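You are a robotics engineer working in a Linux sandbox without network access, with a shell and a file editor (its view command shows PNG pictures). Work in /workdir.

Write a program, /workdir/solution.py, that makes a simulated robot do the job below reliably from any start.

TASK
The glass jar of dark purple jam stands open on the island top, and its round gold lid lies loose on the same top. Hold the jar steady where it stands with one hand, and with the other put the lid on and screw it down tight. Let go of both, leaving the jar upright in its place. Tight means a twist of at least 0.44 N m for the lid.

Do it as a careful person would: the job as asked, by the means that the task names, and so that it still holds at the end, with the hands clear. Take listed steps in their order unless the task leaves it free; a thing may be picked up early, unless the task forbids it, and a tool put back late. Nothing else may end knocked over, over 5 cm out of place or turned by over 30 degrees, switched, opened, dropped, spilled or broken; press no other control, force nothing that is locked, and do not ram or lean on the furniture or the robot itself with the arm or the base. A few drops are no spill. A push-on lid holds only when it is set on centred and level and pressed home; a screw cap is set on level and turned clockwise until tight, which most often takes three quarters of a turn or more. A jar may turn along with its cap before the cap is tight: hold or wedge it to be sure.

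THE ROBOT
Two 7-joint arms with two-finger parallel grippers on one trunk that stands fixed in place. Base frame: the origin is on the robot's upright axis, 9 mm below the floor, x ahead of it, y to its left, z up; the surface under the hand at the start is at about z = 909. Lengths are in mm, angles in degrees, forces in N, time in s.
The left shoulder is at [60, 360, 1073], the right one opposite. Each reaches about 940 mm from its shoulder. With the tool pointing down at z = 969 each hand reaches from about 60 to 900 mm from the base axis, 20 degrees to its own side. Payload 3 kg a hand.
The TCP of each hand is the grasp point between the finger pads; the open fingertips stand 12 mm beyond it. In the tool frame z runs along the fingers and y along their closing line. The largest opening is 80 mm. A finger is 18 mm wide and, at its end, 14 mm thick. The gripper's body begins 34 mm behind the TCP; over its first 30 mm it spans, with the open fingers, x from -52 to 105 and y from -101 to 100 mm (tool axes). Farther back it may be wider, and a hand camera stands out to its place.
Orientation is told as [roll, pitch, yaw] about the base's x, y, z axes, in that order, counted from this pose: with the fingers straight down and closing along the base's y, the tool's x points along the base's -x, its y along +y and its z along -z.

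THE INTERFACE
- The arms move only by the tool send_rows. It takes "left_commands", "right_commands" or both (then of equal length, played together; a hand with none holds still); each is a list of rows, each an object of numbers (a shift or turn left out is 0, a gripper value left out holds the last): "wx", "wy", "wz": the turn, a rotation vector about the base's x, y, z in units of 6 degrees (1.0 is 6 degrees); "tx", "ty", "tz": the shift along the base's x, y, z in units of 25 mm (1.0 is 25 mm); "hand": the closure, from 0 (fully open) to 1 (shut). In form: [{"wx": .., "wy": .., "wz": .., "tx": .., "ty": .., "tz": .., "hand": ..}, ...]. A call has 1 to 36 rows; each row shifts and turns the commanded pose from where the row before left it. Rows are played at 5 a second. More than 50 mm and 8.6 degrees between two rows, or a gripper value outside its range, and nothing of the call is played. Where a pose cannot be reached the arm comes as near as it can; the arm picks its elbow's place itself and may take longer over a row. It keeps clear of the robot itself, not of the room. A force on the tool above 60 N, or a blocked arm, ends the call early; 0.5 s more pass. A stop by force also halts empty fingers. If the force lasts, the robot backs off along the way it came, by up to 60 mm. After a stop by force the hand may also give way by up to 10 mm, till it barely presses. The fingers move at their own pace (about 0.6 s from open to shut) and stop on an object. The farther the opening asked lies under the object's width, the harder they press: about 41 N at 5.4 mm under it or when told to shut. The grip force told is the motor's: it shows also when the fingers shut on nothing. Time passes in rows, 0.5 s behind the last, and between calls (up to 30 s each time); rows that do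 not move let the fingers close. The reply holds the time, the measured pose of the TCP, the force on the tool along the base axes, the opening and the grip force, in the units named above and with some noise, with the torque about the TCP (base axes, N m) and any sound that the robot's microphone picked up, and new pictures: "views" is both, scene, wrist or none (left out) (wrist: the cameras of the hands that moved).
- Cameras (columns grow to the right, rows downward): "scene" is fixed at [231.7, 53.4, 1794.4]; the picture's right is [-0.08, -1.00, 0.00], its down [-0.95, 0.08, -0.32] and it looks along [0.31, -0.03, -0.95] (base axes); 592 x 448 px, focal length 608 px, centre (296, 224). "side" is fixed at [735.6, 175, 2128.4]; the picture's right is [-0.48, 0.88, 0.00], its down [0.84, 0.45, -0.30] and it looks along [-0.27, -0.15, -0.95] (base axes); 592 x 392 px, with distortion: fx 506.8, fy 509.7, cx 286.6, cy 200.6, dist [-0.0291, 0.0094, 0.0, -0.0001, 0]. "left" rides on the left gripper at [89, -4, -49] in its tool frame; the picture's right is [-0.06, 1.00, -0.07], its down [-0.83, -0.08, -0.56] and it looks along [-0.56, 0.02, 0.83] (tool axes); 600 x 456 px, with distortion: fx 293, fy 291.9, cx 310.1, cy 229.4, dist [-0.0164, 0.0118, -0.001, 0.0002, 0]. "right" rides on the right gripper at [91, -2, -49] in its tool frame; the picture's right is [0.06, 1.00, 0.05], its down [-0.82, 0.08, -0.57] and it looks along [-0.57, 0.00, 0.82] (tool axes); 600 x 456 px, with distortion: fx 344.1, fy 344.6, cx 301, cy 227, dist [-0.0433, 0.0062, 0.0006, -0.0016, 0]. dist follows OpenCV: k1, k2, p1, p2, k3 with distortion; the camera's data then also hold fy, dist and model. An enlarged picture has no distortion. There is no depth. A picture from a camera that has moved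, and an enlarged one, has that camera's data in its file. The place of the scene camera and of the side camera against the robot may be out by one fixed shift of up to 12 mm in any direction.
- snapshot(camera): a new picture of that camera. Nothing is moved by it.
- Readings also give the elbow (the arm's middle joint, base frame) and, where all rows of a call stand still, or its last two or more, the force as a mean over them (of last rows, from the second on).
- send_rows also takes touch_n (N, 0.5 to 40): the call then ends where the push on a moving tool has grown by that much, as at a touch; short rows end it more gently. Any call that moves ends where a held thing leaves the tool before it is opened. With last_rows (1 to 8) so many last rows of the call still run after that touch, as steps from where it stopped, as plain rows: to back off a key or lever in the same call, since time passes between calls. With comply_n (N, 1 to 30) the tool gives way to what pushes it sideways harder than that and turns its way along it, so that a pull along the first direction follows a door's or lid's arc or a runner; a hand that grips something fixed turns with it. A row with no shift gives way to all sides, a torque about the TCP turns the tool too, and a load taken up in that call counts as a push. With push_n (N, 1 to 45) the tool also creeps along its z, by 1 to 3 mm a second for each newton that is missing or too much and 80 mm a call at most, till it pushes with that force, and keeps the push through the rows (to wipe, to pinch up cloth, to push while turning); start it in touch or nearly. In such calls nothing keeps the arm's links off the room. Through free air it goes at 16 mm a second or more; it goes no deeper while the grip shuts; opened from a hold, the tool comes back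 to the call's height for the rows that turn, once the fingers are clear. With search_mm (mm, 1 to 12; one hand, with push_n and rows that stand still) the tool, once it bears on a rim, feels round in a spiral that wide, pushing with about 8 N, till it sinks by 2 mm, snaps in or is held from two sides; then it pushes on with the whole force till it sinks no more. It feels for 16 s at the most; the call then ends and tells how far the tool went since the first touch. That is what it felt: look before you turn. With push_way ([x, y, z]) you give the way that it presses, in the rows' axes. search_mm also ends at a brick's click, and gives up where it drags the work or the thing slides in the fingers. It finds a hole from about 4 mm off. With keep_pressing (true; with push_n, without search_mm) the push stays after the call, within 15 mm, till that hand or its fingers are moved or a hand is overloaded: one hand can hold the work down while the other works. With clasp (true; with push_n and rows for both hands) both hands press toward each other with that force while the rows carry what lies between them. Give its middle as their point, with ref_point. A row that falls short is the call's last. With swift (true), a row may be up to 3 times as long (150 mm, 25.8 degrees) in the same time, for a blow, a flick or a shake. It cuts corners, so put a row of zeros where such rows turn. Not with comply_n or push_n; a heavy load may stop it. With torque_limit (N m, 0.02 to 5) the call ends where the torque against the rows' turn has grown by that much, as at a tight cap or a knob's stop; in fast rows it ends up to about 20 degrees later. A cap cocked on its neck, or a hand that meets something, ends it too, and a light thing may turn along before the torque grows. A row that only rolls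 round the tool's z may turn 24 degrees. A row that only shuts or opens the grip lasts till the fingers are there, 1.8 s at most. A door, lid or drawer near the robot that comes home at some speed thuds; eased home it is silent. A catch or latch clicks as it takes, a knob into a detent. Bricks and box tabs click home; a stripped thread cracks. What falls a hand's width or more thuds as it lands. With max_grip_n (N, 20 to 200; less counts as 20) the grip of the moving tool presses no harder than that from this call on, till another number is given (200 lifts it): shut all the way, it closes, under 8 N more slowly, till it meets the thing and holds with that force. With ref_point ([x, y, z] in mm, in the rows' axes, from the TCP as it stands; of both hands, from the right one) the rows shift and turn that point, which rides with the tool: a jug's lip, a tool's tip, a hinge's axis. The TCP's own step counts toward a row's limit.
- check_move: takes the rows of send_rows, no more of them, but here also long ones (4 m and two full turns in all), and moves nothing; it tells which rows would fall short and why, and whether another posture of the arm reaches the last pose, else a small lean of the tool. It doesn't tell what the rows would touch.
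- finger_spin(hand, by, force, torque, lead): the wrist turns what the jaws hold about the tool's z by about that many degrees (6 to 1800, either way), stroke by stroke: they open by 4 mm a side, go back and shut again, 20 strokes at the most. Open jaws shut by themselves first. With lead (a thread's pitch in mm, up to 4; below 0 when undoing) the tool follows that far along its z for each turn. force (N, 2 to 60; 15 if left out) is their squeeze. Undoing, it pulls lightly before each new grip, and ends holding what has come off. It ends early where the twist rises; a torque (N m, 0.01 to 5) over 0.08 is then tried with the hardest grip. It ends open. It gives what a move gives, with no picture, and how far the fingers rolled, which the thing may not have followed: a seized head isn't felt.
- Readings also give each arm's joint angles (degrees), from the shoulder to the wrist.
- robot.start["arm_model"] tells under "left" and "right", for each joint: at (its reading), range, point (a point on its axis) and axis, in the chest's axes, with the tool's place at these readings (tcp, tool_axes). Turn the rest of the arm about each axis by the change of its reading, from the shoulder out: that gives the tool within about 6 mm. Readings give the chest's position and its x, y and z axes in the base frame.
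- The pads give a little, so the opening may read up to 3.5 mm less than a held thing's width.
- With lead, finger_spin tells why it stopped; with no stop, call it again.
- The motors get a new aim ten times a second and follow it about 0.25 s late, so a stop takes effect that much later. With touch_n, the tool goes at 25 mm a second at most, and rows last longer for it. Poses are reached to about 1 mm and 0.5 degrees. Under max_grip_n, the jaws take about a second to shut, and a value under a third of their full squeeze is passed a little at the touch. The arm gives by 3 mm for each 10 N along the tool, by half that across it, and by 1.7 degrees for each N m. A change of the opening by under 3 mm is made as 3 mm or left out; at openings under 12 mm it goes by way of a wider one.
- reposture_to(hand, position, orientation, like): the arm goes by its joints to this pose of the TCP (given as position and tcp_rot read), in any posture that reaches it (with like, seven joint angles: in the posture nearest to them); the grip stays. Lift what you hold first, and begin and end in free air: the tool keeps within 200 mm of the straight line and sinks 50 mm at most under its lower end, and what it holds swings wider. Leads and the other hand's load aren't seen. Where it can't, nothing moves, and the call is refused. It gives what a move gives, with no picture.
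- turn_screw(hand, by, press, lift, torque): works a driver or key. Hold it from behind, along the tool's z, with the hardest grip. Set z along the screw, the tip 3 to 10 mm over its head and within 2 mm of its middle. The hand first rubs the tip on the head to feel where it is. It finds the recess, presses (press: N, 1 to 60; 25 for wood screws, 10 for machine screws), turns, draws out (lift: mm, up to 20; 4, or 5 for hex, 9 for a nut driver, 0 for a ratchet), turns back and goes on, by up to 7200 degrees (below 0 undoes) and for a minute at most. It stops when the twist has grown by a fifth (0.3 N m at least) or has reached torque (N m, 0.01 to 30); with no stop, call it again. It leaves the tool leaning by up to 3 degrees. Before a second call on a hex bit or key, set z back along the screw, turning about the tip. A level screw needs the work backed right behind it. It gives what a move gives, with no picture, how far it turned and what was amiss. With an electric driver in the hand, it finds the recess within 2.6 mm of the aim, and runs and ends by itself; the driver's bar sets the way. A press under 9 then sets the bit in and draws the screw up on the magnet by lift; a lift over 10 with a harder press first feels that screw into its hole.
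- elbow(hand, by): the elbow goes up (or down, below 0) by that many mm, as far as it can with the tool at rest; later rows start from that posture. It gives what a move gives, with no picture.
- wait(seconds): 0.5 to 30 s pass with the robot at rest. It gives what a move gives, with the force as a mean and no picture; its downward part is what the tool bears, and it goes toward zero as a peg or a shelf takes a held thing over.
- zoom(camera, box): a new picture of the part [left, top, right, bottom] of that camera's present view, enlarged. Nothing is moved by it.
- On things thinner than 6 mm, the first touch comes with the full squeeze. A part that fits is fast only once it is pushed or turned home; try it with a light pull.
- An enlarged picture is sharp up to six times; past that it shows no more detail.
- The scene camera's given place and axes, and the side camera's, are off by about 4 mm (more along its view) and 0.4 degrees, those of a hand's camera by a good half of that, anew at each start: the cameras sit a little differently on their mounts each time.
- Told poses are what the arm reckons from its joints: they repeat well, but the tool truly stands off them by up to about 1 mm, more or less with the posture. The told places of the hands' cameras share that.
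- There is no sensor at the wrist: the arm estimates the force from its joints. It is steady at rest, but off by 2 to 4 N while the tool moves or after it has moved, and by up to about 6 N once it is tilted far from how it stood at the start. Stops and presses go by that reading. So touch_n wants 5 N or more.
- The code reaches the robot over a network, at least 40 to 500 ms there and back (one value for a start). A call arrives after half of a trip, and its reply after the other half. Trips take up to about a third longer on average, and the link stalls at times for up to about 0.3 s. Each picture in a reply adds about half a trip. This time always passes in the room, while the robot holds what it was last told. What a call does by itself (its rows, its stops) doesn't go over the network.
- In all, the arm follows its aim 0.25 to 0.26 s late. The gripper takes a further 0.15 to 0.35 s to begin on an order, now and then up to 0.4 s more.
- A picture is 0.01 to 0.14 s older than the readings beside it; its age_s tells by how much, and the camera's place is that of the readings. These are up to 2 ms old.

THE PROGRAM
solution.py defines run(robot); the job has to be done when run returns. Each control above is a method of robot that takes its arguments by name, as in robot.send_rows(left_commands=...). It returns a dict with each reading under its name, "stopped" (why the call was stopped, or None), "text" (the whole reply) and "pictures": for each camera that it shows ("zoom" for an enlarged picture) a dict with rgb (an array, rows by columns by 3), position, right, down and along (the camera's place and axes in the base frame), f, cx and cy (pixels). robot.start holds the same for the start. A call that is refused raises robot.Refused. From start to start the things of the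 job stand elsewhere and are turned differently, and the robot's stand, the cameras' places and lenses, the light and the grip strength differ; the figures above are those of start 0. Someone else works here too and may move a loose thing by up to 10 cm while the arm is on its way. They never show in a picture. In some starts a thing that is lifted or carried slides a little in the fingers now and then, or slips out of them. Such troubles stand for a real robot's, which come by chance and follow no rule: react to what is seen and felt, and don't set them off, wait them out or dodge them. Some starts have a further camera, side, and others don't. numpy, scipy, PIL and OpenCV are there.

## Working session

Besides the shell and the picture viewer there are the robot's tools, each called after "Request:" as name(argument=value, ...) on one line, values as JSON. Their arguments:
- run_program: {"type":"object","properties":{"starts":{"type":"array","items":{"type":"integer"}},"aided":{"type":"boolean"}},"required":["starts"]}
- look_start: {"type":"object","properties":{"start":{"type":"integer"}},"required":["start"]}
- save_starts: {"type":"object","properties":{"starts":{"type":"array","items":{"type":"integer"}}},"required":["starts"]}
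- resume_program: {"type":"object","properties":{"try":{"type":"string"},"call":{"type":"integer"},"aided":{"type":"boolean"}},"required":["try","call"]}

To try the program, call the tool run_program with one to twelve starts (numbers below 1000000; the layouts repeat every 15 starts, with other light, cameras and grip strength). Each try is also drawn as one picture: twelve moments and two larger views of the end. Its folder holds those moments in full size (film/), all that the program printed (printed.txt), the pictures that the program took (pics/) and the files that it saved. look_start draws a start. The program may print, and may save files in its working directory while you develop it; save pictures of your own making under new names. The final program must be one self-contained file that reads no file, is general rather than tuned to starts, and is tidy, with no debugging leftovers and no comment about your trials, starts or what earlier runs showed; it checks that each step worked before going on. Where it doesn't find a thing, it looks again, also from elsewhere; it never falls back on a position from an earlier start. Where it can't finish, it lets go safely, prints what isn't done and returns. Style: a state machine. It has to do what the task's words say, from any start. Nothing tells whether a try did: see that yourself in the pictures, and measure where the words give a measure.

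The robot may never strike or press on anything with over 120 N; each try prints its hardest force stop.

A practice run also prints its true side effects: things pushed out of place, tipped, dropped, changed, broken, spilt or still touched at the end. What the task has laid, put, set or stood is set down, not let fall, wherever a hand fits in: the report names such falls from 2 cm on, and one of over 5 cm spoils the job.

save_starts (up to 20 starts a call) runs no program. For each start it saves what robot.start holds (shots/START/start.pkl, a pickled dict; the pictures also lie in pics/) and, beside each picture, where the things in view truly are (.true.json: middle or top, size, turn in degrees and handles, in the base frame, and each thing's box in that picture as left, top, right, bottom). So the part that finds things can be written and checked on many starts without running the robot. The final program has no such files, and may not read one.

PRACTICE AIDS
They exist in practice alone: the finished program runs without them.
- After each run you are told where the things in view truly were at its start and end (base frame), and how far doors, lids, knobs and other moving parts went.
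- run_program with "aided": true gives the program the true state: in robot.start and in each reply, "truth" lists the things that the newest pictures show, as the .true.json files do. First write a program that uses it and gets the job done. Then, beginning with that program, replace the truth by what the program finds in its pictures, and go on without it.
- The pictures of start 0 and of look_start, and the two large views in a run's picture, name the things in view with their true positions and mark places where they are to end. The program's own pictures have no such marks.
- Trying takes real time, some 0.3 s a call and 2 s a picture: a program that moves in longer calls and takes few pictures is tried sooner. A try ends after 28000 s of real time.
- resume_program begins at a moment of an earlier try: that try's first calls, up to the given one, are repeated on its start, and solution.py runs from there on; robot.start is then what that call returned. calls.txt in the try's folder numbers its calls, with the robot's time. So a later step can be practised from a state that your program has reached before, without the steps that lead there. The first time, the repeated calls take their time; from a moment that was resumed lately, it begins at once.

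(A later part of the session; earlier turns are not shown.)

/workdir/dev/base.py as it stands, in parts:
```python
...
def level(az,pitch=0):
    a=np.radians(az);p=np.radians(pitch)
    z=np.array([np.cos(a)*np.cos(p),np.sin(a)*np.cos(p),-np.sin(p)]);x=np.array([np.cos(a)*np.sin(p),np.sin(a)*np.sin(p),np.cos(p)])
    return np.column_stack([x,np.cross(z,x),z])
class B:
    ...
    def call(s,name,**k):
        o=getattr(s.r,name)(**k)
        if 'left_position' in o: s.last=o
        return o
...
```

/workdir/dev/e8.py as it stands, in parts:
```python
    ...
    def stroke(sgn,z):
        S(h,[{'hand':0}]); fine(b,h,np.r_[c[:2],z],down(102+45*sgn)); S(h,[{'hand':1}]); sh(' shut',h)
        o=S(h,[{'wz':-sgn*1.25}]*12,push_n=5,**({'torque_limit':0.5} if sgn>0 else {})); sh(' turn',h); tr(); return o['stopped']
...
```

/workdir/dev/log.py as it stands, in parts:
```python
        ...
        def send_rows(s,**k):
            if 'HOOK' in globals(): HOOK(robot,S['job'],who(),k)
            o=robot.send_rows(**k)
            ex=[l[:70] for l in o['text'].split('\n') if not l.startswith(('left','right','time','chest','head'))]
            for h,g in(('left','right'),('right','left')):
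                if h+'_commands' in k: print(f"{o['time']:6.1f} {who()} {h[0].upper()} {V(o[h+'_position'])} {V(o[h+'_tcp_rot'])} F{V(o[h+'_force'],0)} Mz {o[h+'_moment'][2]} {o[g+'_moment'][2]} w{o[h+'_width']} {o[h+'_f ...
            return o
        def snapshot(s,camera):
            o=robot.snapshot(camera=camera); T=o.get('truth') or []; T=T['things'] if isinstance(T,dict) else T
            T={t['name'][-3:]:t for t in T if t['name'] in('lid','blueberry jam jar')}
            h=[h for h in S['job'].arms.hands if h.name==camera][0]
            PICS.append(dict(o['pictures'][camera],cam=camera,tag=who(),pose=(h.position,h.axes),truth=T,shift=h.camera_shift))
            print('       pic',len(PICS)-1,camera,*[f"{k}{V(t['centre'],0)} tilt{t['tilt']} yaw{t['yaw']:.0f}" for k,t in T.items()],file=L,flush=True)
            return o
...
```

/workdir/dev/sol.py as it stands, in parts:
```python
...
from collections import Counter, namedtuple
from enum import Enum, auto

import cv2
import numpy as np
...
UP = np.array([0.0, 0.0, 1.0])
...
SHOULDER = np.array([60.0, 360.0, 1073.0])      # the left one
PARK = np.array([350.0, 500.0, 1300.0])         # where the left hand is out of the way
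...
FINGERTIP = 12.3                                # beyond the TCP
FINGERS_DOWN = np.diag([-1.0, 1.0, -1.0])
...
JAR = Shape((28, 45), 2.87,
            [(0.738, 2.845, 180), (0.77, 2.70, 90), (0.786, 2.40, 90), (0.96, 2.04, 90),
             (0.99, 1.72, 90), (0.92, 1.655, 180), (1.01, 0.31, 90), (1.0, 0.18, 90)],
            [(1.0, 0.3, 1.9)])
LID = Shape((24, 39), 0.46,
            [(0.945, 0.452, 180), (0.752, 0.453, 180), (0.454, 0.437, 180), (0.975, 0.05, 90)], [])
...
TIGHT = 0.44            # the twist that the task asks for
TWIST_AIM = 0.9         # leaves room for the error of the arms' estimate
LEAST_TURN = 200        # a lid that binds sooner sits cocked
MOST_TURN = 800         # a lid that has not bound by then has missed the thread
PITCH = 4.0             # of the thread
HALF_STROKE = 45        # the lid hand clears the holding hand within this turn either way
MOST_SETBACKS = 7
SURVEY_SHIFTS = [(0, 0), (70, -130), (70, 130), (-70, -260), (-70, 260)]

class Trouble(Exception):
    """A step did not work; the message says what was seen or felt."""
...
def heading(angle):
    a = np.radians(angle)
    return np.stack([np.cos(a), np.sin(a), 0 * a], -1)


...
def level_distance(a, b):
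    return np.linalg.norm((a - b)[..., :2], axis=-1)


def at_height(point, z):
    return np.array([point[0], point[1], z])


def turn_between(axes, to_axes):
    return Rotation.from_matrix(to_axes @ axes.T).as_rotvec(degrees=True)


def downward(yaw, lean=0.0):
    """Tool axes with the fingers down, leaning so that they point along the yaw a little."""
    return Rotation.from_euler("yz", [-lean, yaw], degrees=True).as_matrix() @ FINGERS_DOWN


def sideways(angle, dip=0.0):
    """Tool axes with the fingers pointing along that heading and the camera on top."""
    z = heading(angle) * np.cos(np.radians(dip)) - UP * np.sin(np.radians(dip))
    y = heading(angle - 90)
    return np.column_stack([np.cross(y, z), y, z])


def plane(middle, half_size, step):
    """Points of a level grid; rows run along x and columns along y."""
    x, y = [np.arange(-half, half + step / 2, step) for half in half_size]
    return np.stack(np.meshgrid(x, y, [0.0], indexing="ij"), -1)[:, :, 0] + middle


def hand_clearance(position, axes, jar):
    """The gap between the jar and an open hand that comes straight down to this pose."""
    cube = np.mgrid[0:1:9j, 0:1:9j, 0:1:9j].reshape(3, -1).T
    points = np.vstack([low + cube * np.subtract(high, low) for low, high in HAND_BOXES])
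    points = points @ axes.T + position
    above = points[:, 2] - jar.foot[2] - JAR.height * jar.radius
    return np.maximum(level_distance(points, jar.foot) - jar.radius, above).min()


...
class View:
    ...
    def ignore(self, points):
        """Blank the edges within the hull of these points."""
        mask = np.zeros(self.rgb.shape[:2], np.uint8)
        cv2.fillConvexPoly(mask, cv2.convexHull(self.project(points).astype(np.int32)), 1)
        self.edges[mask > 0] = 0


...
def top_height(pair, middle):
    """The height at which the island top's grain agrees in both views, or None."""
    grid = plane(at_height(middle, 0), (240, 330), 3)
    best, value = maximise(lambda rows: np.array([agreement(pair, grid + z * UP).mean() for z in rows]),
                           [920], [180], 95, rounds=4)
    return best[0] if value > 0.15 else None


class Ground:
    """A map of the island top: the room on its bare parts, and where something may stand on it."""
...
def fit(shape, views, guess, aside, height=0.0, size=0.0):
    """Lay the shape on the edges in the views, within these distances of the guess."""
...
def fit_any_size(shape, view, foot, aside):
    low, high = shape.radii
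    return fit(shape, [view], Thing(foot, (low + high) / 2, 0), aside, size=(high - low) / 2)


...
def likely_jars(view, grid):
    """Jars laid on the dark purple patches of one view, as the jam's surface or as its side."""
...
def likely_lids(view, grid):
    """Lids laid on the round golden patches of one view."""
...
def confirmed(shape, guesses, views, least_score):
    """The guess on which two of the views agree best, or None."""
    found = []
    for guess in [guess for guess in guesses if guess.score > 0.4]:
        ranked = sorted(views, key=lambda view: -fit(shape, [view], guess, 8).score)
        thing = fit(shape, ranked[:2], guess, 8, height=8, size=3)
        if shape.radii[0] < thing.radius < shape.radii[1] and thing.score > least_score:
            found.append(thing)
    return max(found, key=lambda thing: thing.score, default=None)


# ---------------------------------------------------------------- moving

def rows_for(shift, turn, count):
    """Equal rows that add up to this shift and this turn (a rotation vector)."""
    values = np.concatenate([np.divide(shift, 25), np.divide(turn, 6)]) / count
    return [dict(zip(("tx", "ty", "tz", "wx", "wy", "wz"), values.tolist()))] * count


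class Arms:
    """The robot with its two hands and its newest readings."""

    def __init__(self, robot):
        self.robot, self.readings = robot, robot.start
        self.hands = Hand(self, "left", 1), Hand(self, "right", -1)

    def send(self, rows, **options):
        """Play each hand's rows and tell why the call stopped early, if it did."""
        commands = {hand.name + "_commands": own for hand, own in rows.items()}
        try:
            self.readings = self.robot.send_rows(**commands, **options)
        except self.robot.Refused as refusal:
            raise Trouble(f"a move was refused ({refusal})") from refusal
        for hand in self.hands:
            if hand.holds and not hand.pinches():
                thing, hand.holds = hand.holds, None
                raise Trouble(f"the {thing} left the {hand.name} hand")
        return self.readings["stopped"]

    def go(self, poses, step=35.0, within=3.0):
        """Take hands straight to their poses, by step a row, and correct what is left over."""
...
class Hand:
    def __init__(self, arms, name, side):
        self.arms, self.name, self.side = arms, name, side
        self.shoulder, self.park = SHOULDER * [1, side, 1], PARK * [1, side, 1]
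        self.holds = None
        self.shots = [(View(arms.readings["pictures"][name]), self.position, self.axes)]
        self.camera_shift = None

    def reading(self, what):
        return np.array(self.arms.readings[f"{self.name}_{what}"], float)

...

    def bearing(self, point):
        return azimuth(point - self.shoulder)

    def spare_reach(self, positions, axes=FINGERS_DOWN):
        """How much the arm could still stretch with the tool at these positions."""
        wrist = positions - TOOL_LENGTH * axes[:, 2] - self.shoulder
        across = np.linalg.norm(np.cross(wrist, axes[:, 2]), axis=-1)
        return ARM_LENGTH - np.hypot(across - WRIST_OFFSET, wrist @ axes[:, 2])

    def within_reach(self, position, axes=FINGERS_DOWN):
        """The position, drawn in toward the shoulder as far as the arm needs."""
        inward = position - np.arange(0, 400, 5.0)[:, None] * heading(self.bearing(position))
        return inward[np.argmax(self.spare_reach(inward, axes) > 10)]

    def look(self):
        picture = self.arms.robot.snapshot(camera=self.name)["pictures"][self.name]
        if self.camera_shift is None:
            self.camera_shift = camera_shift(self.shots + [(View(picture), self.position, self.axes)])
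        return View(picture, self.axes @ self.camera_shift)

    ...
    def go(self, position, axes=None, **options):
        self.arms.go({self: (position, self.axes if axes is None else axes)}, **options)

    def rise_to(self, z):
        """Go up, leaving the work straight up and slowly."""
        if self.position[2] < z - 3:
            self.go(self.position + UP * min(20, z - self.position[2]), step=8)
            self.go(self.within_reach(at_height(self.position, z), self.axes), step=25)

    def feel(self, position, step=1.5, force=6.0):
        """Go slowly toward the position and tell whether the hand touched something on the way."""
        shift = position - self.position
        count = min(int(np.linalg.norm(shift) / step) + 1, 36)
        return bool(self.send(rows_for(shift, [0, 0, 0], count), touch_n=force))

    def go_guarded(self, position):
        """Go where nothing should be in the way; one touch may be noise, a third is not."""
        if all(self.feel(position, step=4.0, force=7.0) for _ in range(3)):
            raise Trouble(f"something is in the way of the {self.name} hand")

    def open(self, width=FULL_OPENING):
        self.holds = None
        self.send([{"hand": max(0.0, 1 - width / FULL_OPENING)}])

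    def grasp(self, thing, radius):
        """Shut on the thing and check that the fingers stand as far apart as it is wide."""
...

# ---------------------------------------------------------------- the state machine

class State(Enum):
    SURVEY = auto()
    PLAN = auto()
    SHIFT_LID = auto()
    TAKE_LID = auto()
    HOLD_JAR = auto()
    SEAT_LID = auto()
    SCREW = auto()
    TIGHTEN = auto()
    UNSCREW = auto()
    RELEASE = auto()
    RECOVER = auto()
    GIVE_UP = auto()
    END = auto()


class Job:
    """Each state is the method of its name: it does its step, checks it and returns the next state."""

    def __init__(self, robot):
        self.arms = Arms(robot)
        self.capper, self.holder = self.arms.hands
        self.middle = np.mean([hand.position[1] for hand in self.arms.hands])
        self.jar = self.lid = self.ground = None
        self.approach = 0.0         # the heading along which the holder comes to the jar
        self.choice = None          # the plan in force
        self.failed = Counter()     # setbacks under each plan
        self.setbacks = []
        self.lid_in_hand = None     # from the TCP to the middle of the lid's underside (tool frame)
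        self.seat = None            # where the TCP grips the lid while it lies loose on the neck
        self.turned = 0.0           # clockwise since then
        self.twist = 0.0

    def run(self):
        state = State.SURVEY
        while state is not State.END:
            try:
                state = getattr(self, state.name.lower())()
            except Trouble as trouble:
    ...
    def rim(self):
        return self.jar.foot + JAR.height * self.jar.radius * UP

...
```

View /workdir/runs/014_start8/film.png

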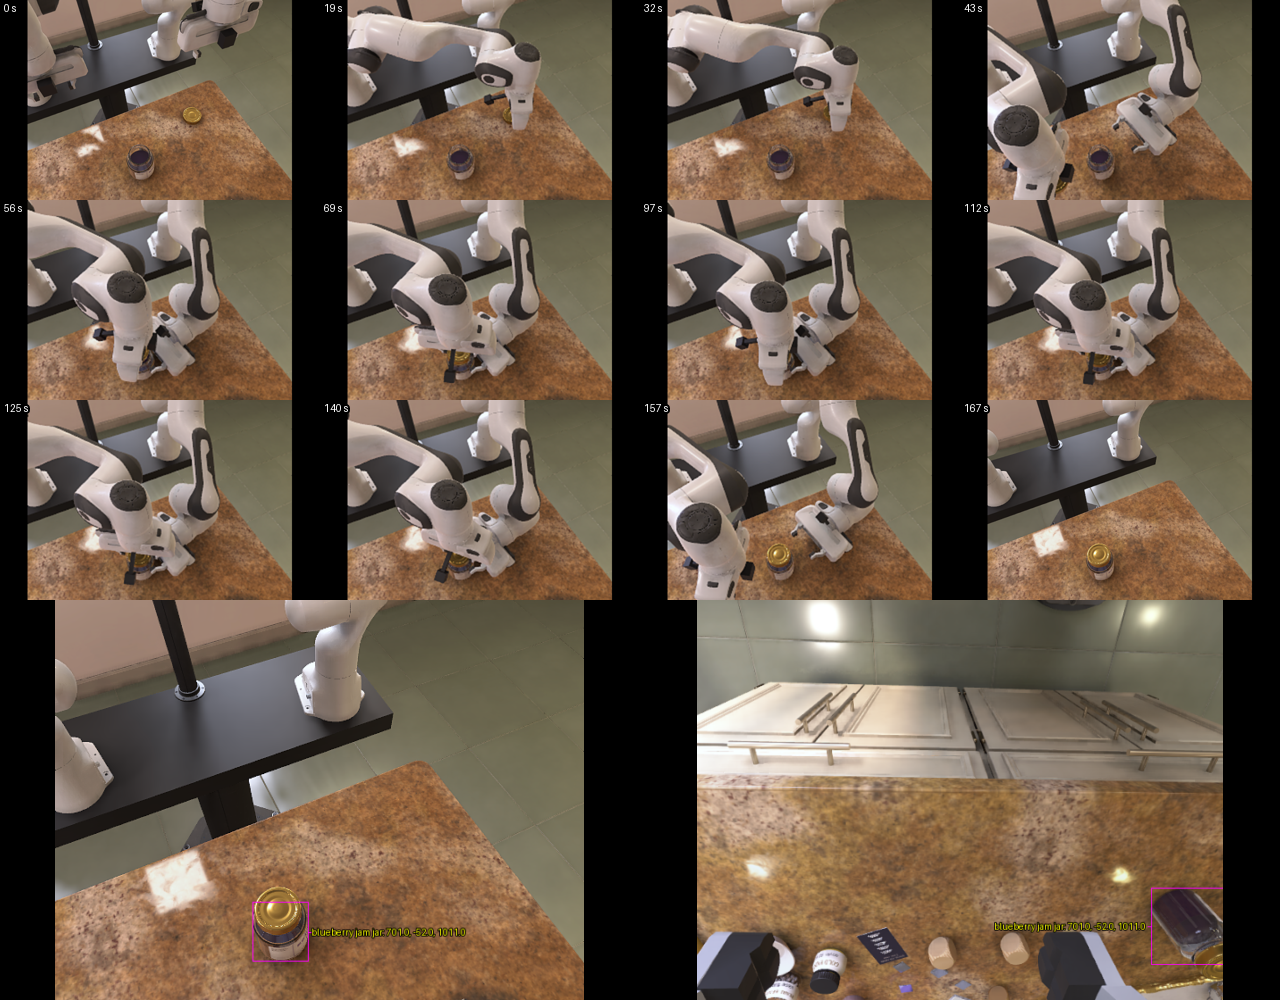

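```bash
cd /workdir; cp dev/sol.py dev/sol_v1.py; python - <<'EOF'
s=open('dev/sol.py').read()
head=s[:s.index('# ---------------------------------------------------------------- the state machine')]
head=head.replace('''def at_height(point, z):
    return np.array([point[0], point[1], z])
''','''def at_height(points, z):
    return points * [1, 1, 0] + z * UP
''')
head=head.replace('''MOST_SETBACKS = 7
''','''FINE = 0.8              # about as near as the arms come to a pose
MOST_SETBACKS = 8
''')
head=head.replace('''        try:
            self.readings = self.robot.send_rows(**commands, **options)
        except self.robot.Refused as refusal:
            raise Trouble(f"a move was refused ({refusal})") from refusal
''','''        self.readings = self.call(self.robot.send_rows, **commands, **options)
''')
head=head.replace('''    def send(self, rows, **options):
        """Play each hand's rows''','''    def call(self, control, **arguments):
        try:
            return control(**arguments)
        except self.robot.Refused as refusal:
            raise Trouble(f"a call was refused ({refusal})") from refusal

    def picture(self, camera):
        return self.call(self.robot.snapshot, camera=camera)["pictures"][camera]

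    def send(self, rows, **options):
        """Play each hand's rows''')
head=head.replace('''self.arms.robot.snapshot(camera=self.name)["pictures"][self.name]''','self.arms.picture(self.name)')
head=head.replace('''        self.shoulder, self.park = SHOULDER * [1, side, 1], PARK * [1, side, 1]
''','''        self.shoulder = SHOULDER * [1, side, 1]
''')
head=head.replace('''    def rise_to(self, z):
''','''    def park(self):
        self.go(PARK * [1, self.side, 1], FINGERS_DOWN)

    def rise_to(self, z):
''')
tail='''# ---------------------------------------------------------------- the state machine

class State(Enum):
    SURVEY = auto()
    PLAN = auto()
    SHIFT_LID = auto()
    TAKE_LID = auto()
    HOLD_JAR = auto()
    SEAT_LID = auto()
    SCREW = auto()
    TIGHTEN = auto()
    RELEASE = auto()
    LEAVE = auto()
    RECOVER = auto()
    LIFT_OFF = auto()
    GIVE_UP = auto()
    END = auto()


Setback = namedtuple("Setback", "state plan reason")


class Job:
    """Each state is the method of its name: it does its step, checks it and returns the next state.

    A step that did not work raises Trouble, which leads to RECOVER and at last to GIVE_UP.
    """

    def __init__(self, robot):
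        self.arms = Arms(robot)
        self.hands = self.capper, self.holder = self.arms.hands
        self.middle = np.mean([hand.position[1] for hand in self.hands])
        self.jar = self.lid = self.ground = None
        self.approach = 0.0                 # the heading along which the holder comes to the jar
        self.chosen = None                  # the plan in force
        self.grip_axes = FINGERS_DOWN       # tool axes at which the held lid is level
        self.lid_in_hand = FINGERTIP * UP   # the middle of its underside (tool frame)
        self.seat = None                    # where the TCP grips the lid once it lies on the neck
        self.turned = 0.0                   # clockwise since then
        self.twist = None                   # known once the lid is tight
        self.setbacks = []

    def run(self):
        state = State.SURVEY
        while state is not State.END:
            try:
                state = getattr(self, state.name.lower())()
            except Trouble as trouble:
                print(f"{state.name}: {trouble}")
                self.setbacks.append(Setback(state, self.chosen, trouble))
                state = State.RECOVER if len(self.setbacks) <= MOST_SETBACKS else State.GIVE_UP

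    @property
    def carrier(self):
        """The hand that has the lid, if any."""
        return next((hand for hand in self.hands if hand.holds == "lid"), None)

    @property
    def clear_height(self):
        """A TCP at this height passes over the jar, with the lid too."""
        return rim(self.jar)[2] + 42

    def capper_axes(self, turn):
        """The lid hand's axes, that far anticlockwise from the middle of its stroke."""
        return downward(self.approach + 180 + turn)

    # ------------------------------------------------------------ states

    def survey(self):
        """Look down with both hands side by side, from one place after another, till all is found."""
        views, jar, ground = [], None, None
        lid = self.lid if self.carrier else None
        for ahead, aside in np.roll(SURVEY_SHIFTS, -(len(self.setbacks) // 2), 0):
            post = np.array([400.0 + ahead, np.clip(self.middle + aside, -250, 250), 1330.0])
            self.arms.go({hand: (post + [0, 150 * hand.side, 0], FINGERS_DOWN) for hand in self.hands})
            pair = [hand.look() for hand in self.hands]
            height = top_height(pair, post + [280, 0, 0])
            if height is None:
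                continue
            views += pair
            middle = np.array([640.0, post[1], height])
            grid = plane(middle, (310, 700), 2)
            if jar is None:
                jar, ground = find_jar(views, grid), Ground(pair, middle)
            if lid is None:
                lid = find_lid(views, grid, jar)
            if jar and lid:
                self.jar, self.lid, self.ground = jar, lid, ground
                self.middle = (jar.foot[1] + lid.foot[1]) / 2
                return State.PLAN
        raise Trouble(f"the {'lid' if jar else 'jar'} shows in none of the pictures")

    def plan(self):
        """Choose which hand does what, and the side from which the jar is held."""
        on_jar = not self.carrier and np.linalg.norm(self.lid.foot - rim(self.jar)) < self.jar.radius
        self.seat = rim(self.jar) + 6 * UP if on_jar else None
        failed = Counter(setback.plan for setback in self.setbacks)
        plans = []
        for capper, holder in (self.hands, self.hands[::-1]):
            spare = capper.spare_reach(rim(self.jar) + 35 * UP)
            direct = capper is self.carrier if self.carrier else on_jar or self.grips([capper], leans=[0])
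            for swing in (45, 30, 60) if spare > 5 else ():
                approach = holder.bearing(self.jar.foot) - holder.side * swing
                cost = (max(0, 60 - spare) / 5 + 30 * (spare < 15) + 20 * (not direct) + abs(swing - 45) / 3
                        + 200 * self.clutter_toward(approach) + 30 * (failed[capper, swing] // 2))
                plans.append((cost, capper, holder, swing, approach, direct))
        if not plans:
            raise Trouble("neither hand reaches over the jar")
        _, self.capper, self.holder, swing, self.approach, direct = min(plans, key=lambda plan: plan[0])
        self.chosen = self.capper, swing
        if self.carrier:
            well_held = direct and self.setbacks[-1].state is State.HOLD_JAR
            return State.HOLD_JAR if well_held else State.SHIFT_LID
        if on_jar:
            return State.HOLD_JAR
        return State.TAKE_LID if direct else State.SHIFT_LID

    def shift_lid(self):
        """Lay the lid where the lid hand can take it from straight above."""
        if not self.carrier:
            self.pick_up(self.hands, leans=[0, 18, -45])
        spot = self.free_spot()
        if spot is None:
            raise Trouble("no free place for the lid is in view")
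        self.lay_down(spot)
        return State.SURVEY

    def take_lid(self):
        self.pick_up([self.capper], leans=[0])
        return State.HOLD_JAR

    def hold_jar(self):
        """Come in from the side, looking at the jar at each halt, and shut on its body."""
        holder, along, views = self.holder, heading(self.approach), []
        holder.park()
        self.stand_by()
        for back, above, dip in ((130, 130, 20), (80, 40, 0), (45, 0, 0)):
            position = self.hold_point() - back * along + above * UP
            if above:
                holder.go(position, sideways(self.approach, dip))
            else:
                holder.go_guarded(position)
            views.append(holder.look())
            seen = fit(JAR, views[-1:], self.jar, 18 if dip else 7, size=2)
            if seen.score < 0.5:
                raise Trouble("the jar is no longer where it was seen")
            self.jar = seen if dip else fit(JAR, views, seen, 4, height=2, size=1)
        holder.go(self.hold_point() - 30 * along, sideways(self.approach), step=10, within=FINE)
        holder.go_guarded(self.hold_point())
        holder.grasp("jar", self.jar.radius)
        seen = fit(JAR, [holder.look()], self.jar, 8)
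        if seen.score < 0.25 or (seen.foot - holder.position) @ along > 20:
            raise Trouble("the jar does not sit deep enough between the fingers")
        self.jar = seen
        return State.SEAT_LID if self.seat is None else State.LIFT_OFF

    def seat_lid(self):
        """Find the neck from two sides, feel the height of its rim and let the lid sink over it."""
        capper, views = self.capper, []
        for turn in (-HALF_STROKE, HALF_STROKE):
            capper.go(rim(self.jar) + 35 * UP, self.capper_axes(turn), step=20)
            views.append(capper.look())
            edge = capper.position + (self.lid.radius + 3) * heading(np.arange(0, 360, 10))
            views[-1].ignore(np.vstack([edge + 2 * UP, edge - 18 * UP]))
        seen = fit(JAR, views, self.jar, 5, height=2)
        if seen.score < 0.3:
            raise Trouble("the jar's neck does not show under the lid")
        self.jar, axes = seen, self.capper_axes(HALF_STROKE)
        on_rim = rim(self.jar) - axes @ self.lid_in_hand
        off_centre = on_rim + 7 * heading(self.approach - HALF_STROKE)
        capper.go(off_centre + 12 * UP, axes, step=6)
        if not capper.feel(off_centre - 12 * UP, step=1.2):
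            raise Trouble("the lid did not meet the jar's rim")
        rim_height = capper.position[2]
        capper.go(capper.position + 4 * UP, axes, within=2)
        capper.go(at_height(on_rim, rim_height + 3), axes, within=FINE)

        def sunk():
            return capper.position[2] < rim_height - 0.15 * self.jar.radius

        capper.feel(at_height(on_rim, rim_height - 16), step=1.2)
        if not sunk():
            capper.send([{}] * 6, push_n=8)
        if not sunk():
            capper.send([{}] * 3, push_n=8, search_mm=6)
        if not sunk():
            raise Trouble("the lid does not sink over the neck")
        middle = capper.position + capper.axes @ self.lid_in_hand
        self.seat = at_height(middle, min(capper.position[2], rim(self.jar)[2] + 7))
        return State.SCREW

    def screw(self):
        """One clockwise stroke; slower once the lid may come tight."""
        if self.turned > MOST_TURN:
            raise Trouble("the lid turns without getting tight")
        self.regrip(HALF_STROKE)
        if not self.turn(84 if self.turned < LEAST_TURN else 60):
            return State.SCREW
        if self.turned >= LEAST_TURN:
            return State.TIGHTEN
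        if self.turn(10):
            raise Trouble(f"the lid binds after only {self.turned:.0f} degrees")
        return State.SCREW

    def tighten(self):
        """Turn on in small steps, reading the twist at both hands, till it is well past tight."""
        twist = 0.0
        for turn in (35, 20, 5):
            self.regrip(turn)
            slack = self.felt_twist()
            for _ in range(12):
                before = self.capper.axes
                self.capper.send(rows_for([0, 0, 0], -1.5 * UP, 2) + [{}] * 3)
                self.turned -= turn_between(before, self.capper.axes)[2]
                twist = max(twist, self.felt_twist() - slack)
                if twist >= TWIST_AIM:
                    break
            if twist < TIGHT:
                return State.SCREW
            if twist >= TWIST_AIM:
                break
        self.twist = twist
        return State.RELEASE

    def release(self):
        """Let go of both and look at the result."""
        self.capper.open()
        self.capper.rise_to(self.clear_height)
        on_neck = self.lid._replace(foot=rim(self.jar) - 0.33 * self.jar.radius * UP)
        lid = fit(LID, [self.capper.look()], on_neck, 5, height=3)
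        self.leave_jar()
        jar = fit(JAR, [self.holder.look()], self.jar, 10)
        if lid.score < 0.4 or jar.score < 0.35:
            print("Not confirmed: the last pictures do not show the jar upright with its lid level.")
        return State.LEAVE

    def leave(self):
        self.withdraw()
        print(f"The lid went on by {self.turned:.0f} degrees, to a twist of about {self.twist:.2f} N m.")
        return State.END

    def recover(self):
        """Get back to where the job can go on."""
        if self.twist is not None:
            return State.LEAVE
        if self.seat is not None and self.holder.holds and self.setbacks[-1].state is not State.LIFT_OFF:
            return State.LIFT_OFF
        self.withdraw()
        return State.SURVEY

    def lift_off(self):
        """Turn a lid that did not go on well back out of the thread and take it off the neck."""
        self.capper.open()
        self.capper.go(at_height(self.seat, self.clear_height), self.capper_axes(-HALF_STROKE), step=20)
        self.capper.go_guarded(self.seat)
        while self.turned > -20:
            self.regrip(-HALF_STROKE)
            self.capper.send(rows_for(UP * PITCH / 4, 90 * UP, 15))
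            self.turned -= 90
        self.regrip(0)
        self.turned = 0.0
        if self.capper.feel(self.seat + 15 * UP, force=12):
            raise Trouble("the lid does not come off the neck")
        self.seat, self.grip_axes, self.lid_in_hand = None, self.capper_axes(0), FINGERTIP * UP
        self.capper.rise_to(self.clear_height)
        return State.SEAT_LID

    def give_up(self):
        """Let go safely and say what is left undone."""
        for attempt in range(3):
            try:
                self.withdraw()
                if self.carrier:
                    spot = None if attempt == 1 else self.free_spot()
                    self.lay_down(self.lid.foot if spot is None else spot)
                break
            except Trouble as trouble:
                print(f"GIVE_UP: {trouble}")
        undone = "the lid is not screwed down tight" if self.twist is None else "the hands may not be clear"
        print(f"Not done: {undone} ({self.setbacks[-1].reason}).")
        return State.END

    # ------------------------------------------------------------ choices

    def grips(self, hands, leans):
        """The ways (hand, axes) to take the lid where it lies, best first."""
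        ways = []
        for hand, lean, swing in product(hands, leans, range(-150, 101, 10)):
            axes = downward(hand.bearing(self.lid.foot) + hand.side * swing, lean)
            spare = hand.spare_reach(self.lid.foot + 50 * UP, axes)
            gap = hand_clearance(self.lid.foot + FINGERTIP * UP, axes, self.jar)
            if spare > 10 and gap > 8:
                cost = abs(swing + 20) + 10 * max(0, 30 - gap) + 10 * abs(lean) + max(0, 60 - spare)
                ways.append((cost, hand, axes))
        return [way[1:] for way in sorted(ways, key=lambda way: way[0])]

    def free_spot(self):
        """The nearest bare place where the carrier can lay the lid for the lid hand, or None."""
        grid = at_height(self.ground.grid, self.jar.foot[2])
        spots = grid[(self.ground.room > 45) & (level_distance(grid, self.jar.foot) > 150)
                     & (self.capper.spare_reach(grid + 50 * UP) > 30)
                     & (self.carrier.spare_reach(grid + 50 * UP, self.grip_axes) > 20)]
        return spots[np.argmin(level_distance(spots, self.lid.foot))] if len(spots) else None

    def clutter_toward(self, approach):
        """The share of the top under the holder's way in that is not known to be bare."""
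        offsets = self.ground.grid - self.jar.foot
        back, aside = -offsets @ heading(approach), offsets @ heading(approach + 90)
        under = (back > 45) & (back < 320) & (np.abs(aside) < 115)
        others = (np.hypot(back, aside) > 110) & (level_distance(self.ground.grid, self.lid.foot) > 65)
        return (self.ground.clutter * others)[under].mean()

    def hold_point(self):
        """The holder's TCP at the jar: a wide jar is taken nearer to the fingertips."""
        short = np.interp(2 * self.jar.radius, [77, 80, 82], [10.5, 14, 18])
        return self.jar.foot + max(58, 1.72 * self.jar.radius) * UP - short * heading(self.approach)

    # ------------------------------------------------------------ moves

    def come_over(self, hand, point, axes):
        """Park the other hand and bring this one over the point."""
        next(other for other in self.hands if other is not hand).park()
        hand.go(hand.within_reach(at_height(point, self.clear_height), axes), axes)

    def pick_up(self, hands, leans):
        """Come down over the lid, looking twice, feel for the top, shut and lift."""
        grips = self.grips(hands, leans)
        if not grips:
            raise Trouble("neither hand can get at the lid")
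        hand, axes = grips[0]
        self.come_over(hand, self.lid.foot, axes)
        views = [hand.look()]
        lid = fit(LID, views, self.lid, 16, size=3)
        if lid.score > 0.5:
            hand.go_guarded(lid.foot + 55 * UP)
            views.append(hand.look())
            lid = fit(LID, views, lid, 8, height=14, size=2)
        if min(fit(LID, [view], lid, 1).score for view in views) < 0.5:
            raise Trouble("the lid is no longer where it was seen")
        lowest = FINGERTIP * abs(axes[2, 2]) + 9 * abs(axes[2, 0])
        grip = at_height(lid.foot - 6 * axes[:, 2], lid.foot[2] + lowest)
        hand.go(grip + 24 * UP, axes, step=10, within=1)
        if not hand.feel(grip - 12 * UP) or hand.position[2] > grip[2] + 6:
            raise Trouble("the fingertips did not come down on the top beside the lid")
        top = hand.position[2] - lowest
        self.lid = fit(LID, views, lid._replace(foot=at_height(lid.foot, top)), 4, height=1, size=1.5)
        self.jar = self.jar._replace(foot=at_height(self.jar.foot, top))
        hand.go(at_height(self.lid.foot - 6 * axes[:, 2], top + lowest + 1.5), axes, within=FINE)
        self.grip_axes, self.lid_in_hand = axes, (self.lid.foot - hand.position) @ axes * [1, 0, 1]
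        self.turned = 0.0
        hand.grasp("lid", self.lid.radius)
        hand.rise_to(self.clear_height)

    def lay_down(self, spot):
        """Set the held lid down at the spot and leave it once the top bears it."""
        hand, resting = self.carrier, spot - self.grip_axes @ self.lid_in_hand
        self.come_over(hand, resting, self.grip_axes)
        hand.go_guarded(resting + 20 * UP)
        if not hand.feel(resting - 20 * UP):
            raise Trouble("the lid did not meet the top")
        hand.open()
        hand.rise_to(self.clear_height)
        hand.park()

    def stand_by(self):
        """Take the lid hand to the side of the jar away from the holder."""
        beside = at_height(self.jar.foot, self.clear_height) + 130 * heading(self.approach)
        self.capper.go(self.capper.within_reach(beside), self.capper_axes(-HALF_STROKE), step=25)

    def regrip(self, turn):
        """Let the lid lie free on the neck and take it again, level and centred."""
        if self.capper.holds:
            self.capper.open(2 * self.lid.radius + 12)
        position = self.seat - UP * PITCH * np.clip(self.turned, 0, 300) / 360
        self.capper.go(position, self.capper_axes(turn), within=FINE)
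        self.capper.grasp("lid", self.lid.radius)

    def turn(self, angle):
        """Turn the lid clockwise under a light push and tell whether it bound."""
        before = self.capper.axes
        pace = 6 if self.turned < LEAST_TURN and angle > 20 else 2.5
        rows = rows_for([0, 0, 0], -angle * UP, round(angle / pace))
        stopped = self.capper.send(rows, push_n=6, torque_limit=0.6)
        self.turned -= turn_between(before, self.capper.axes)[2]
        return bool(stopped)

    def felt_twist(self):
        """The lid hand and the holder feel the same twist, opposite ways round."""
        return float(self.capper.reading("moment")[2] - self.holder.reading("moment")[2]) / 2

    def leave_jar(self):
        """Open the holder and draw it back along its fingers."""
        self.holder.open()
        along = heading(self.approach)
        gap = (self.jar.foot - self.holder.position) @ along
        self.holder.go(self.holder.position - max(0, 90 - gap) * along, step=10)

    def withdraw(self):
        """Let go of all but a lid that is being carried, and park both hands."""
        if self.jar is not None:
            for hand in self.hands:
                if hand.points_down():
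                    if hand.holds is None or self.seat is not None:
                        hand.open()
                    hand.rise_to(self.clear_height)
            if not self.holder.points_down():
                self.leave_jar()
                self.stand_by()
                self.holder.go(self.hold_point() - 130 * heading(self.approach) + 130 * UP)
        self.holder.park()
        self.capper.park()


def run(robot):
    Job(robot).run()
'''
head=head.replace('''from enum import Enum, auto
''','''from enum import Enum, auto
from itertools import product
''')
head=head.replace('''    def bearing(self, point):''','''    def points_down(self):
        return self.axes[2, 2] < -0.6

    def bearing(self, point):''')
head=head.replace('''def hand_clearance(position''','''def rim(jar):
    return jar.foot + JAR.height * jar.radius * UP


def hand_clearance(position''')
head=head.replace('''    above = points[:, 2] - jar.foot[2] - JAR.height * jar.radius
    return np.maximum(level_distance(points, jar.foot) - jar.radius, above).min()''','''    return np.maximum(level_distance(points, jar.foot) - jar.radius, points[:, 2] - rim(jar)[2]).min()''')
head=head.replace('''    return max(found, key=lambda thing: thing.score, default=None)

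''','''    return max(found, key=lambda thing: thing.score, default=None)


def find_jar(views, grid):
    """The jar, if the newest two views show it over the grid."""
    return confirmed(JAR, [jar for view in views[-2:] for jar in likely_jars(view, grid)], views, 0.45)


def find_lid(views, grid, jar):
    """The lid, if the newest two views show it over the grid or on the jar."""
    guesses = [lid for view in views[-2:] for lid in likely_lids(view, grid)]
    if jar:
        guesses += [fit_any_size(LID, view, rim(jar) - 8 * UP, 12) for view in views[-2:]]
    return confirmed(LID, guesses, views, 0.68)

''')
open('dev/sol.py','w').write(head+tail)
EOF
cat dev/sol.py dev/log.py > solution.py; python -c "import solution"; awk 'length>110' dev/sol.py; wc dev/sol.py
```

```text
  895  4951 40999 dev/sol.py
```

Request:
run_program(starts=[18,19,20,21,22,23,24,25,26,27,28,29], aided=true)

```text
start 18: the program ran to its end; ended at 151 s after 78 calls; force stops 0; side effects: none; picture: runs/015_start18/film.png
truly, at the start (base frame, mm): blueberry jam jar middle [687.0, 93.0, 958.0], turned -95.0 degrees; lid middle [568.0, 171.0, 915.0], turned -126.0 degrees; felt pad middle [843.0, -171.0, 910.0], turned -78.0 degrees; felt pad middle [868.0, -149.0, 910.0], turned -4.0 degrees; felt pad middle [864.0, -197.0, 910.0], turned -41.0 degrees; felt pad backing card middle [874.0, -166.0, 909.0], turned -50.0 degrees; felt pad middle [890.0, -176.0, 910.0], turned 33.0 degrees; bare wooden block middle [833.0, -343.0, 927.0], turned -73.0 degrees; gold wooden block middle [952.0, -232.0, 927.0], turned -64.0 degrees; left island drawer middle [678.0, 3.0, 753.0], slid to 0.0 (shut 0.0, open 331.0)
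truly, at the end (base frame, mm): blueberry jam jar middle [688.0, 93.0, 958.0], turned -96.0 degrees
truly, parts that move: left island drawer slides from 0 (shut) to 331 (open) mm: 0 at the start, 0 to 0 on the way, 0 at the end
The lid went on by 274 degrees, to a twist of about 1.11 N m.

start 19: the program ran to its end; ended at 149 s after 75 calls; force stops 0; side effects: none; picture: runs/015_start19/film.png
truly, at the start (base frame, mm): blueberry jam jar middle [676.0, -191.0, 907.0], turned -158.0 degrees; lid middle [695.0, 58.0, 864.0], turned -49.0 degrees; felt pad middle [669.0, -314.0, 859.0], turned -73.0 degrees; felt pad middle [691.0, -292.0, 859.0], turned 1.0 degrees; felt pad middle [692.0, -337.0, 859.0], turned -36.0 degrees; felt pad backing card middle [699.0, -307.0, 857.0], turned -45.0 degrees; felt pad middle [714.0, -315.0, 859.0], turned 38.0 degrees; bare wooden block middle [794.0, -358.0, 875.0], turned -74.0 degrees; bare wooden block middle [712.0, -495.0, 875.0], turned -96.0 degrees; small mirror tile middle [758.0, -433.0, 860.0], turned -75.0 degrees
truly, at the end (base frame, mm): blueberry jam jar middle [675.0, -190.0, 907.0], turned -161.0 degrees
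truly, parts that move: left island drawer slides from 0 (shut) to 316 (open) mm: 0 at the start, 0 to 0 on the way, 0 at the end
The lid went on by 278 degrees, to a twist of about 0.99 N m.

start 20: the program ran to its end; ended at 158 s after 89 calls; force stops 0; side effects: none; picture: runs/015_start20/film.png
truly, at the start (base frame, mm): blueberry jam jar middle [683.0, -15.0, 1014.0], turned -107.0 degrees; felt pad middle [806.0, -278.0, 960.0], turned -63.0 degrees; felt pad middle [825.0, -249.0, 960.0], turned 11.0 degrees; felt pad backing card middle [837.0, -264.0, 959.0], turned -35.0 degrees; felt pad middle [835.0, -298.0, 960.0], turned -26.0 degrees; felt pad middle [855.0, -269.0, 960.0], turned 48.0 degrees; bare wooden block middle [841.0, -407.0, 979.0], turned -67.0 degrees; lid middle [721.0, 126.0, 966.0], turned -98.0 degrees
truly, at the end (base frame, mm): blueberry jam jar middle [682.0, -13.0, 1014.0], turned -119.0 degrees
truly, parts that move: left island drawer slides from 0 (shut) to 349 (open) mm: 0 at the start, 0 to 0 on the way, 0 at the end
The lid went on by 287 degrees, to a twist of about 0.96 N m.

start 21: the program ran to its end; ended at 138 s after 75 calls; force stops 0; side effects: none; picture: runs/015_start21/film.png
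truly, at the start (base frame, mm): blueberry jam jar middle [680.0, -93.0, 925.0], turned -89.0 degrees; lid middle [660.0, 132.0, 885.0], turned -39.0 degrees; felt pad middle [812.0, -206.0, 880.0], turned -88.0 degrees; felt pad middle [829.0, -235.0, 880.0], turned -51.0 degrees; felt pad middle [840.0, -190.0, 880.0], turned -14.0 degrees; jewelled tray foot middle [956.0, 137.0, 912.0], turned -75.0 degrees; felt pad backing card middle [843.0, -207.0, 879.0], turned -60.0 degrees; felt pad middle [856.0, -219.0, 880.0], turned 23.0 degrees
truly, at the end (base frame, mm): blueberry jam jar middle [671.0, -92.0, 925.0], turned -86.0 degrees
truly, parts that move: left island drawer slides from 0 (shut) to 321 (open) mm: 0 at the start, 0 to 0 on the way, 0 at the end
The lid went on by 274 degrees, to a twist of about 1.01 N m.

start 22: the program ran to its end; ended at 209 s after 95 calls; force stops 0; side effects: none; picture: runs/015_start22/film.png
truly, at the start (base frame, mm): blueberry jam jar middle [754.0, -110.0, 1011.0], turned 141.0 degrees; lid middle [663.0, 201.0, 962.0], turned -107.0 degrees; felt pad middle [766.0, -256.0, 957.0], turned -128.0 degrees; felt pad middle [790.0, -281.0, 957.0], turned -54.0 degrees; felt pad middle [792.0, -231.0, 957.0], turned -165.0 degrees; felt pad backing card middle [799.0, -264.0, 955.0], turned -137.0 degrees; bare wooden block middle [770.0, -443.0, 975.0], turned -155.0 degrees; felt pad middle [816.0, -256.0, 957.0], turned -91.0 degrees
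truly, at the end (base frame, mm): blueberry jam jar middle [754.0, -110.0, 1011.0], turned 140.0 degrees
truly, parts that move: left island drawer slides from 0 (shut) to 351 (open) mm: 0 at the start, 0 to 0 on the way, 0 at the end
The lid went on by 275 degrees, to a twist of about 1.01 N m.

start 23: the program ran to its end; ended at 148 s after 73 calls; force stops 0; side effects: none; picture: runs/015_start23/film.png
truly, at the start (base frame, mm): blueberry jam jar middle [700.0, -50.0, 1011.0], turned 148.0 degrees; lid middle [600.0, 192.0, 961.0], turned -61.0 degrees; bare wooden block middle [798.0, -329.0, 973.0], turned -56.0 degrees; felt pad middle [796.0, -220.0, 955.0], turned -101.0 degrees; felt pad middle [809.0, -186.0, 955.0], turned -138.0 degrees; felt pad middle [829.0, -232.0, 955.0], turned -27.0 degrees; felt pad backing card middle [829.0, -213.0, 953.0], turned -110.0 degrees; felt pad middle [842.0, -198.0, 955.0], turned -64.0 degrees; bare wooden block middle [812.0, -462.0, 973.0], turned -63.0 degrees; gold wooden block middle [971.0, -335.0, 973.0], turned -73.0 degrees; small mirror tile middle [901.0, -464.0, 956.0], turned -51.0 degrees; small mirror tile middle [901.0, -464.0, 954.0], turned -48.0 degrees
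truly, at the end (base frame, mm): blueberry jam jar middle [701.0, -51.0, 1011.0], turned 147.0 degrees
truly, parts that move: left island drawer slides from 0 (shut) to 352 (open) mm: 0 at the start, 0 to 0 on the way, 0 at the end
The lid went on by 274 degrees, to a twist of about 1.30 N m.

start 24: the program ran to its end; ended at 175 s after 89 calls; force stops 0; side effects: none; picture: runs/015_start24/film.png
truly, at the start (base frame, mm): blueberry jam jar middle [542.0, 160.0, 906.0], turned 100.0 degrees; felt pad middle [755.0, -113.0, 857.0], turned -122.0 degrees; felt pad middle [752.0, -146.0, 857.0], turned -85.0 degrees; felt pad middle [786.0, -116.0, 857.0], turned -48.0 degrees; felt pad backing card middle [780.0, -131.0, 855.0], turned -94.0 degrees; felt pad middle [784.0, -148.0, 857.0], turned -11.0 degrees; lid middle [689.0, 247.0, 862.0], turned -74.0 degrees; bare wooden block middle [808.0, -232.0, 873.0], turned -70.0 degrees
truly, at the end (base frame, mm): blueberry jam jar middle [543.0, 160.0, 906.0], turned 99.0 degrees
truly, parts that move: left island drawer slides from 0 (shut) to 315 (open) mm: 0 at the start, 0 to 0 on the way, 0 at the end
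TAKE_LID: the lid left the left hand
The lid went on by 273 degrees, to a twist of about 0.91 N m.

start 25: the program ran to its end; ended at 142 s after 79 calls; force stops 0; side effects: none; picture: runs/015_start25/film.png
truly, at the start (base frame, mm): blueberry jam jar middle [586.0, 1.0, 1004.0], turned -84.0 degrees; lid middle [678.0, 203.0, 959.0], turned -58.0 degrees
truly, at the end (base frame, mm): blueberry jam jar middle [586.0, 1.0, 1004.0], turned -85.0 degrees
truly, parts that move: left island drawer slides from 0 (shut) to 349 (open) mm: 0 at the start, 0 to 0 on the way, 0 at the end
The lid went on by 274 degrees, to a twist of about 1.17 N m.

start 26: the program ran to its end; ended at 248 s after 111 calls; force stops 0; side effects: food was pushed out of place; food was dropped, not set down; food was moved or tipped; picture: runs/015_start26/film.png
truly, at the start (base frame, mm): blueberry jam jar middle [522.0, -380.0, 908.0], turned 39.0 degrees; lid middle [624.0, 17.0, 867.0], turned -43.0 degrees; felt pad middle [702.0, -365.0, 863.0], turned -95.0 degrees; felt pad middle [715.0, -395.0, 863.0], turned -58.0 degrees; bare wooden block middle [750.0, -546.0, 879.0], turned -88.0 degrees; felt pad backing card middle [732.0, -370.0, 861.0], turned -67.0 degrees; felt pad middle [731.0, -353.0, 863.0], turned -21.0 degrees; felt pad middle [744.0, -383.0, 863.0], turned 16.0 degrees; bare wooden block middle [779.0, -450.0, 879.0], turned -66.0 degrees
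truly, at the end (base frame, mm): blueberry jam jar middle [548.0, -10.0, 908.0], turned 30.0 degrees
truly, parts that move: left island drawer slides from 0 (shut) to 316 (open) mm: 0 at the start, 0 to 0 on the way, 0 at the end
TAKE_LID: the lid left the right hand
HOLD_JAR: the lid left the right hand
Not confirmed: the last pictures do not show the jar upright with its lid level.
The lid went on by 273 degrees, to a twist of about 1.30 N m.

start 27: the program ran to its end; ended at 153 s after 81 calls; force stops 0; side effects: none; picture: runs/015_start27/film.png
truly, at the start (base frame, mm): blueberry jam jar middle [718.0, -61.0, 1030.0], turned -12.0 degrees; felt pad middle [696.0, -344.0, 979.0], turned -108.0 degrees; felt pad middle [703.0, -380.0, 979.0], turned -71.0 degrees; felt pad middle [732.0, -338.0, 979.0], turned -34.0 degrees; felt pad backing card middle [728.0, -357.0, 977.0], turned -80.0 degrees; felt pad middle [738.0, -374.0, 979.0], turned 3.0 degrees; bare wooden block middle [730.0, -488.0, 998.0], turned -62.0 degrees; lid middle [704.0, 74.0, 984.0], turned -93.0 degrees; bare wooden block middle [692.0, -564.0, 998.0], turned -109.0 degrees; gold wooden block middle [879.0, -454.0, 998.0], turned -112.0 degrees; rhinestone strip middle [718.0, -665.0, 979.0], turned -71.0 degrees; rhinestone strip middle [730.0, -661.0, 979.0], turned -71.0 degrees; rhinestone strip middle [742.0, -656.0, 979.0], turned -71.0 degrees; rhinestone strip middle [755.0, -652.0, 979.0], turned -71.0 degrees; gem backing card middle [752.0, -653.0, 977.0], turned -71.0 degrees; rhinestone strip middle [767.0, -648.0, 979.0], turned -71.0 degrees
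truly, at the end (base frame, mm): blueberry jam jar middle [717.0, -60.0, 1030.0], turned -19.0 degrees
truly, parts that move: left island drawer slides from 0 (shut) to 356 (open) mm: 0 at the start, 0 to 0 on the way, 0 at the end
The lid went on by 288 degrees, to a twist of about 0.96 N m.

start 28: the program ran to its end; ended at 152 s after 76 calls; force stops 0; side effects: none; picture: runs/015_start28/film.png
truly, at the start (base frame, mm): blueberry jam jar middle [649.0, -149.0, 898.0], turned 95.0 degrees; lid middle [614.0, 98.0, 857.0], turned -85.0 degrees; bare wooden block middle [727.0, -452.0, 868.0], turned -127.0 degrees; felt pad middle [741.0, -282.0, 852.0], turned -105.0 degrees; bare wooden block middle [799.0, -346.0, 868.0], turned -75.0 degrees; felt pad middle [770.0, -294.0, 852.0], turned -31.0 degrees; felt pad middle [754.0, -252.0, 852.0], turned -142.0 degrees; felt pad backing card middle [771.0, -277.0, 850.0], turned -114.0 degrees; felt pad middle [783.0, -265.0, 852.0], turned -68.0 degrees; rhinestone strip middle [719.0, -540.0, 851.0], turned -114.0 degrees; rhinestone strip middle [729.0, -545.0, 851.0], turned -114.0 degrees; rhinestone strip middle [740.0, -549.0, 851.0], turned -114.0 degrees; small mirror tile middle [839.0, -408.0, 853.0], turned -92.0 degrees; gem backing card middle [748.0, -553.0, 850.0], turned -114.0 degrees; rhinestone strip middle [750.0, -554.0, 851.0], turned -114.0 degrees; rhinestone strip middle [761.0, -559.0, 851.0], turned -114.0 degrees
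truly, at the end (base frame, mm): blueberry jam jar middle [650.0, -149.0, 898.0], turned 95.0 degrees
truly, parts that move: left island drawer slides from 0 (shut) to 313 (open) mm: 0 at the start, 0 to 0 on the way, 0 at the end
The lid went on by 273 degrees, to a twist of about 1.16 N m.

start 29: the program ran to its end; ended at 179 s after 94 calls; force stops 0; side effects: none; picture: runs/015_start29/film.png
truly, at the start (base frame, mm): blueberry jam jar middle [546.0, -67.0, 951.0], turned 27.0 degrees; felt pad middle [724.0, -328.0, 901.0], turned -123.0 degrees; lid middle [674.0, 99.0, 906.0], turned -88.0 degrees; felt pad middle [721.0, -362.0, 901.0], turned -86.0 degrees; felt pad middle [757.0, -330.0, 901.0], turned -49.0 degrees; felt pad backing card middle [750.0, -347.0, 900.0], turned -95.0 degrees; felt pad middle [754.0, -364.0, 901.0], turned -12.0 degrees; bare wooden block middle [759.0, -422.0, 918.0], turned -132.0 degrees; left island drawer middle [678.0, -117.0, 744.0], slid to 0.0 (shut 0.0, open 331.0)
truly, at the end (base frame, mm): blueberry jam jar middle [541.0, -65.0, 951.0], turned 20.0 degrees
truly, parts that move: left island drawer slides from 0 (shut) to 331 (open) mm: 0 at the start, 0 to 0 on the way, 0 at the end
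TAKE_LID: the lid left the right hand
The lid went on by 275 degrees, to a twist of about 1.19 N m.
```

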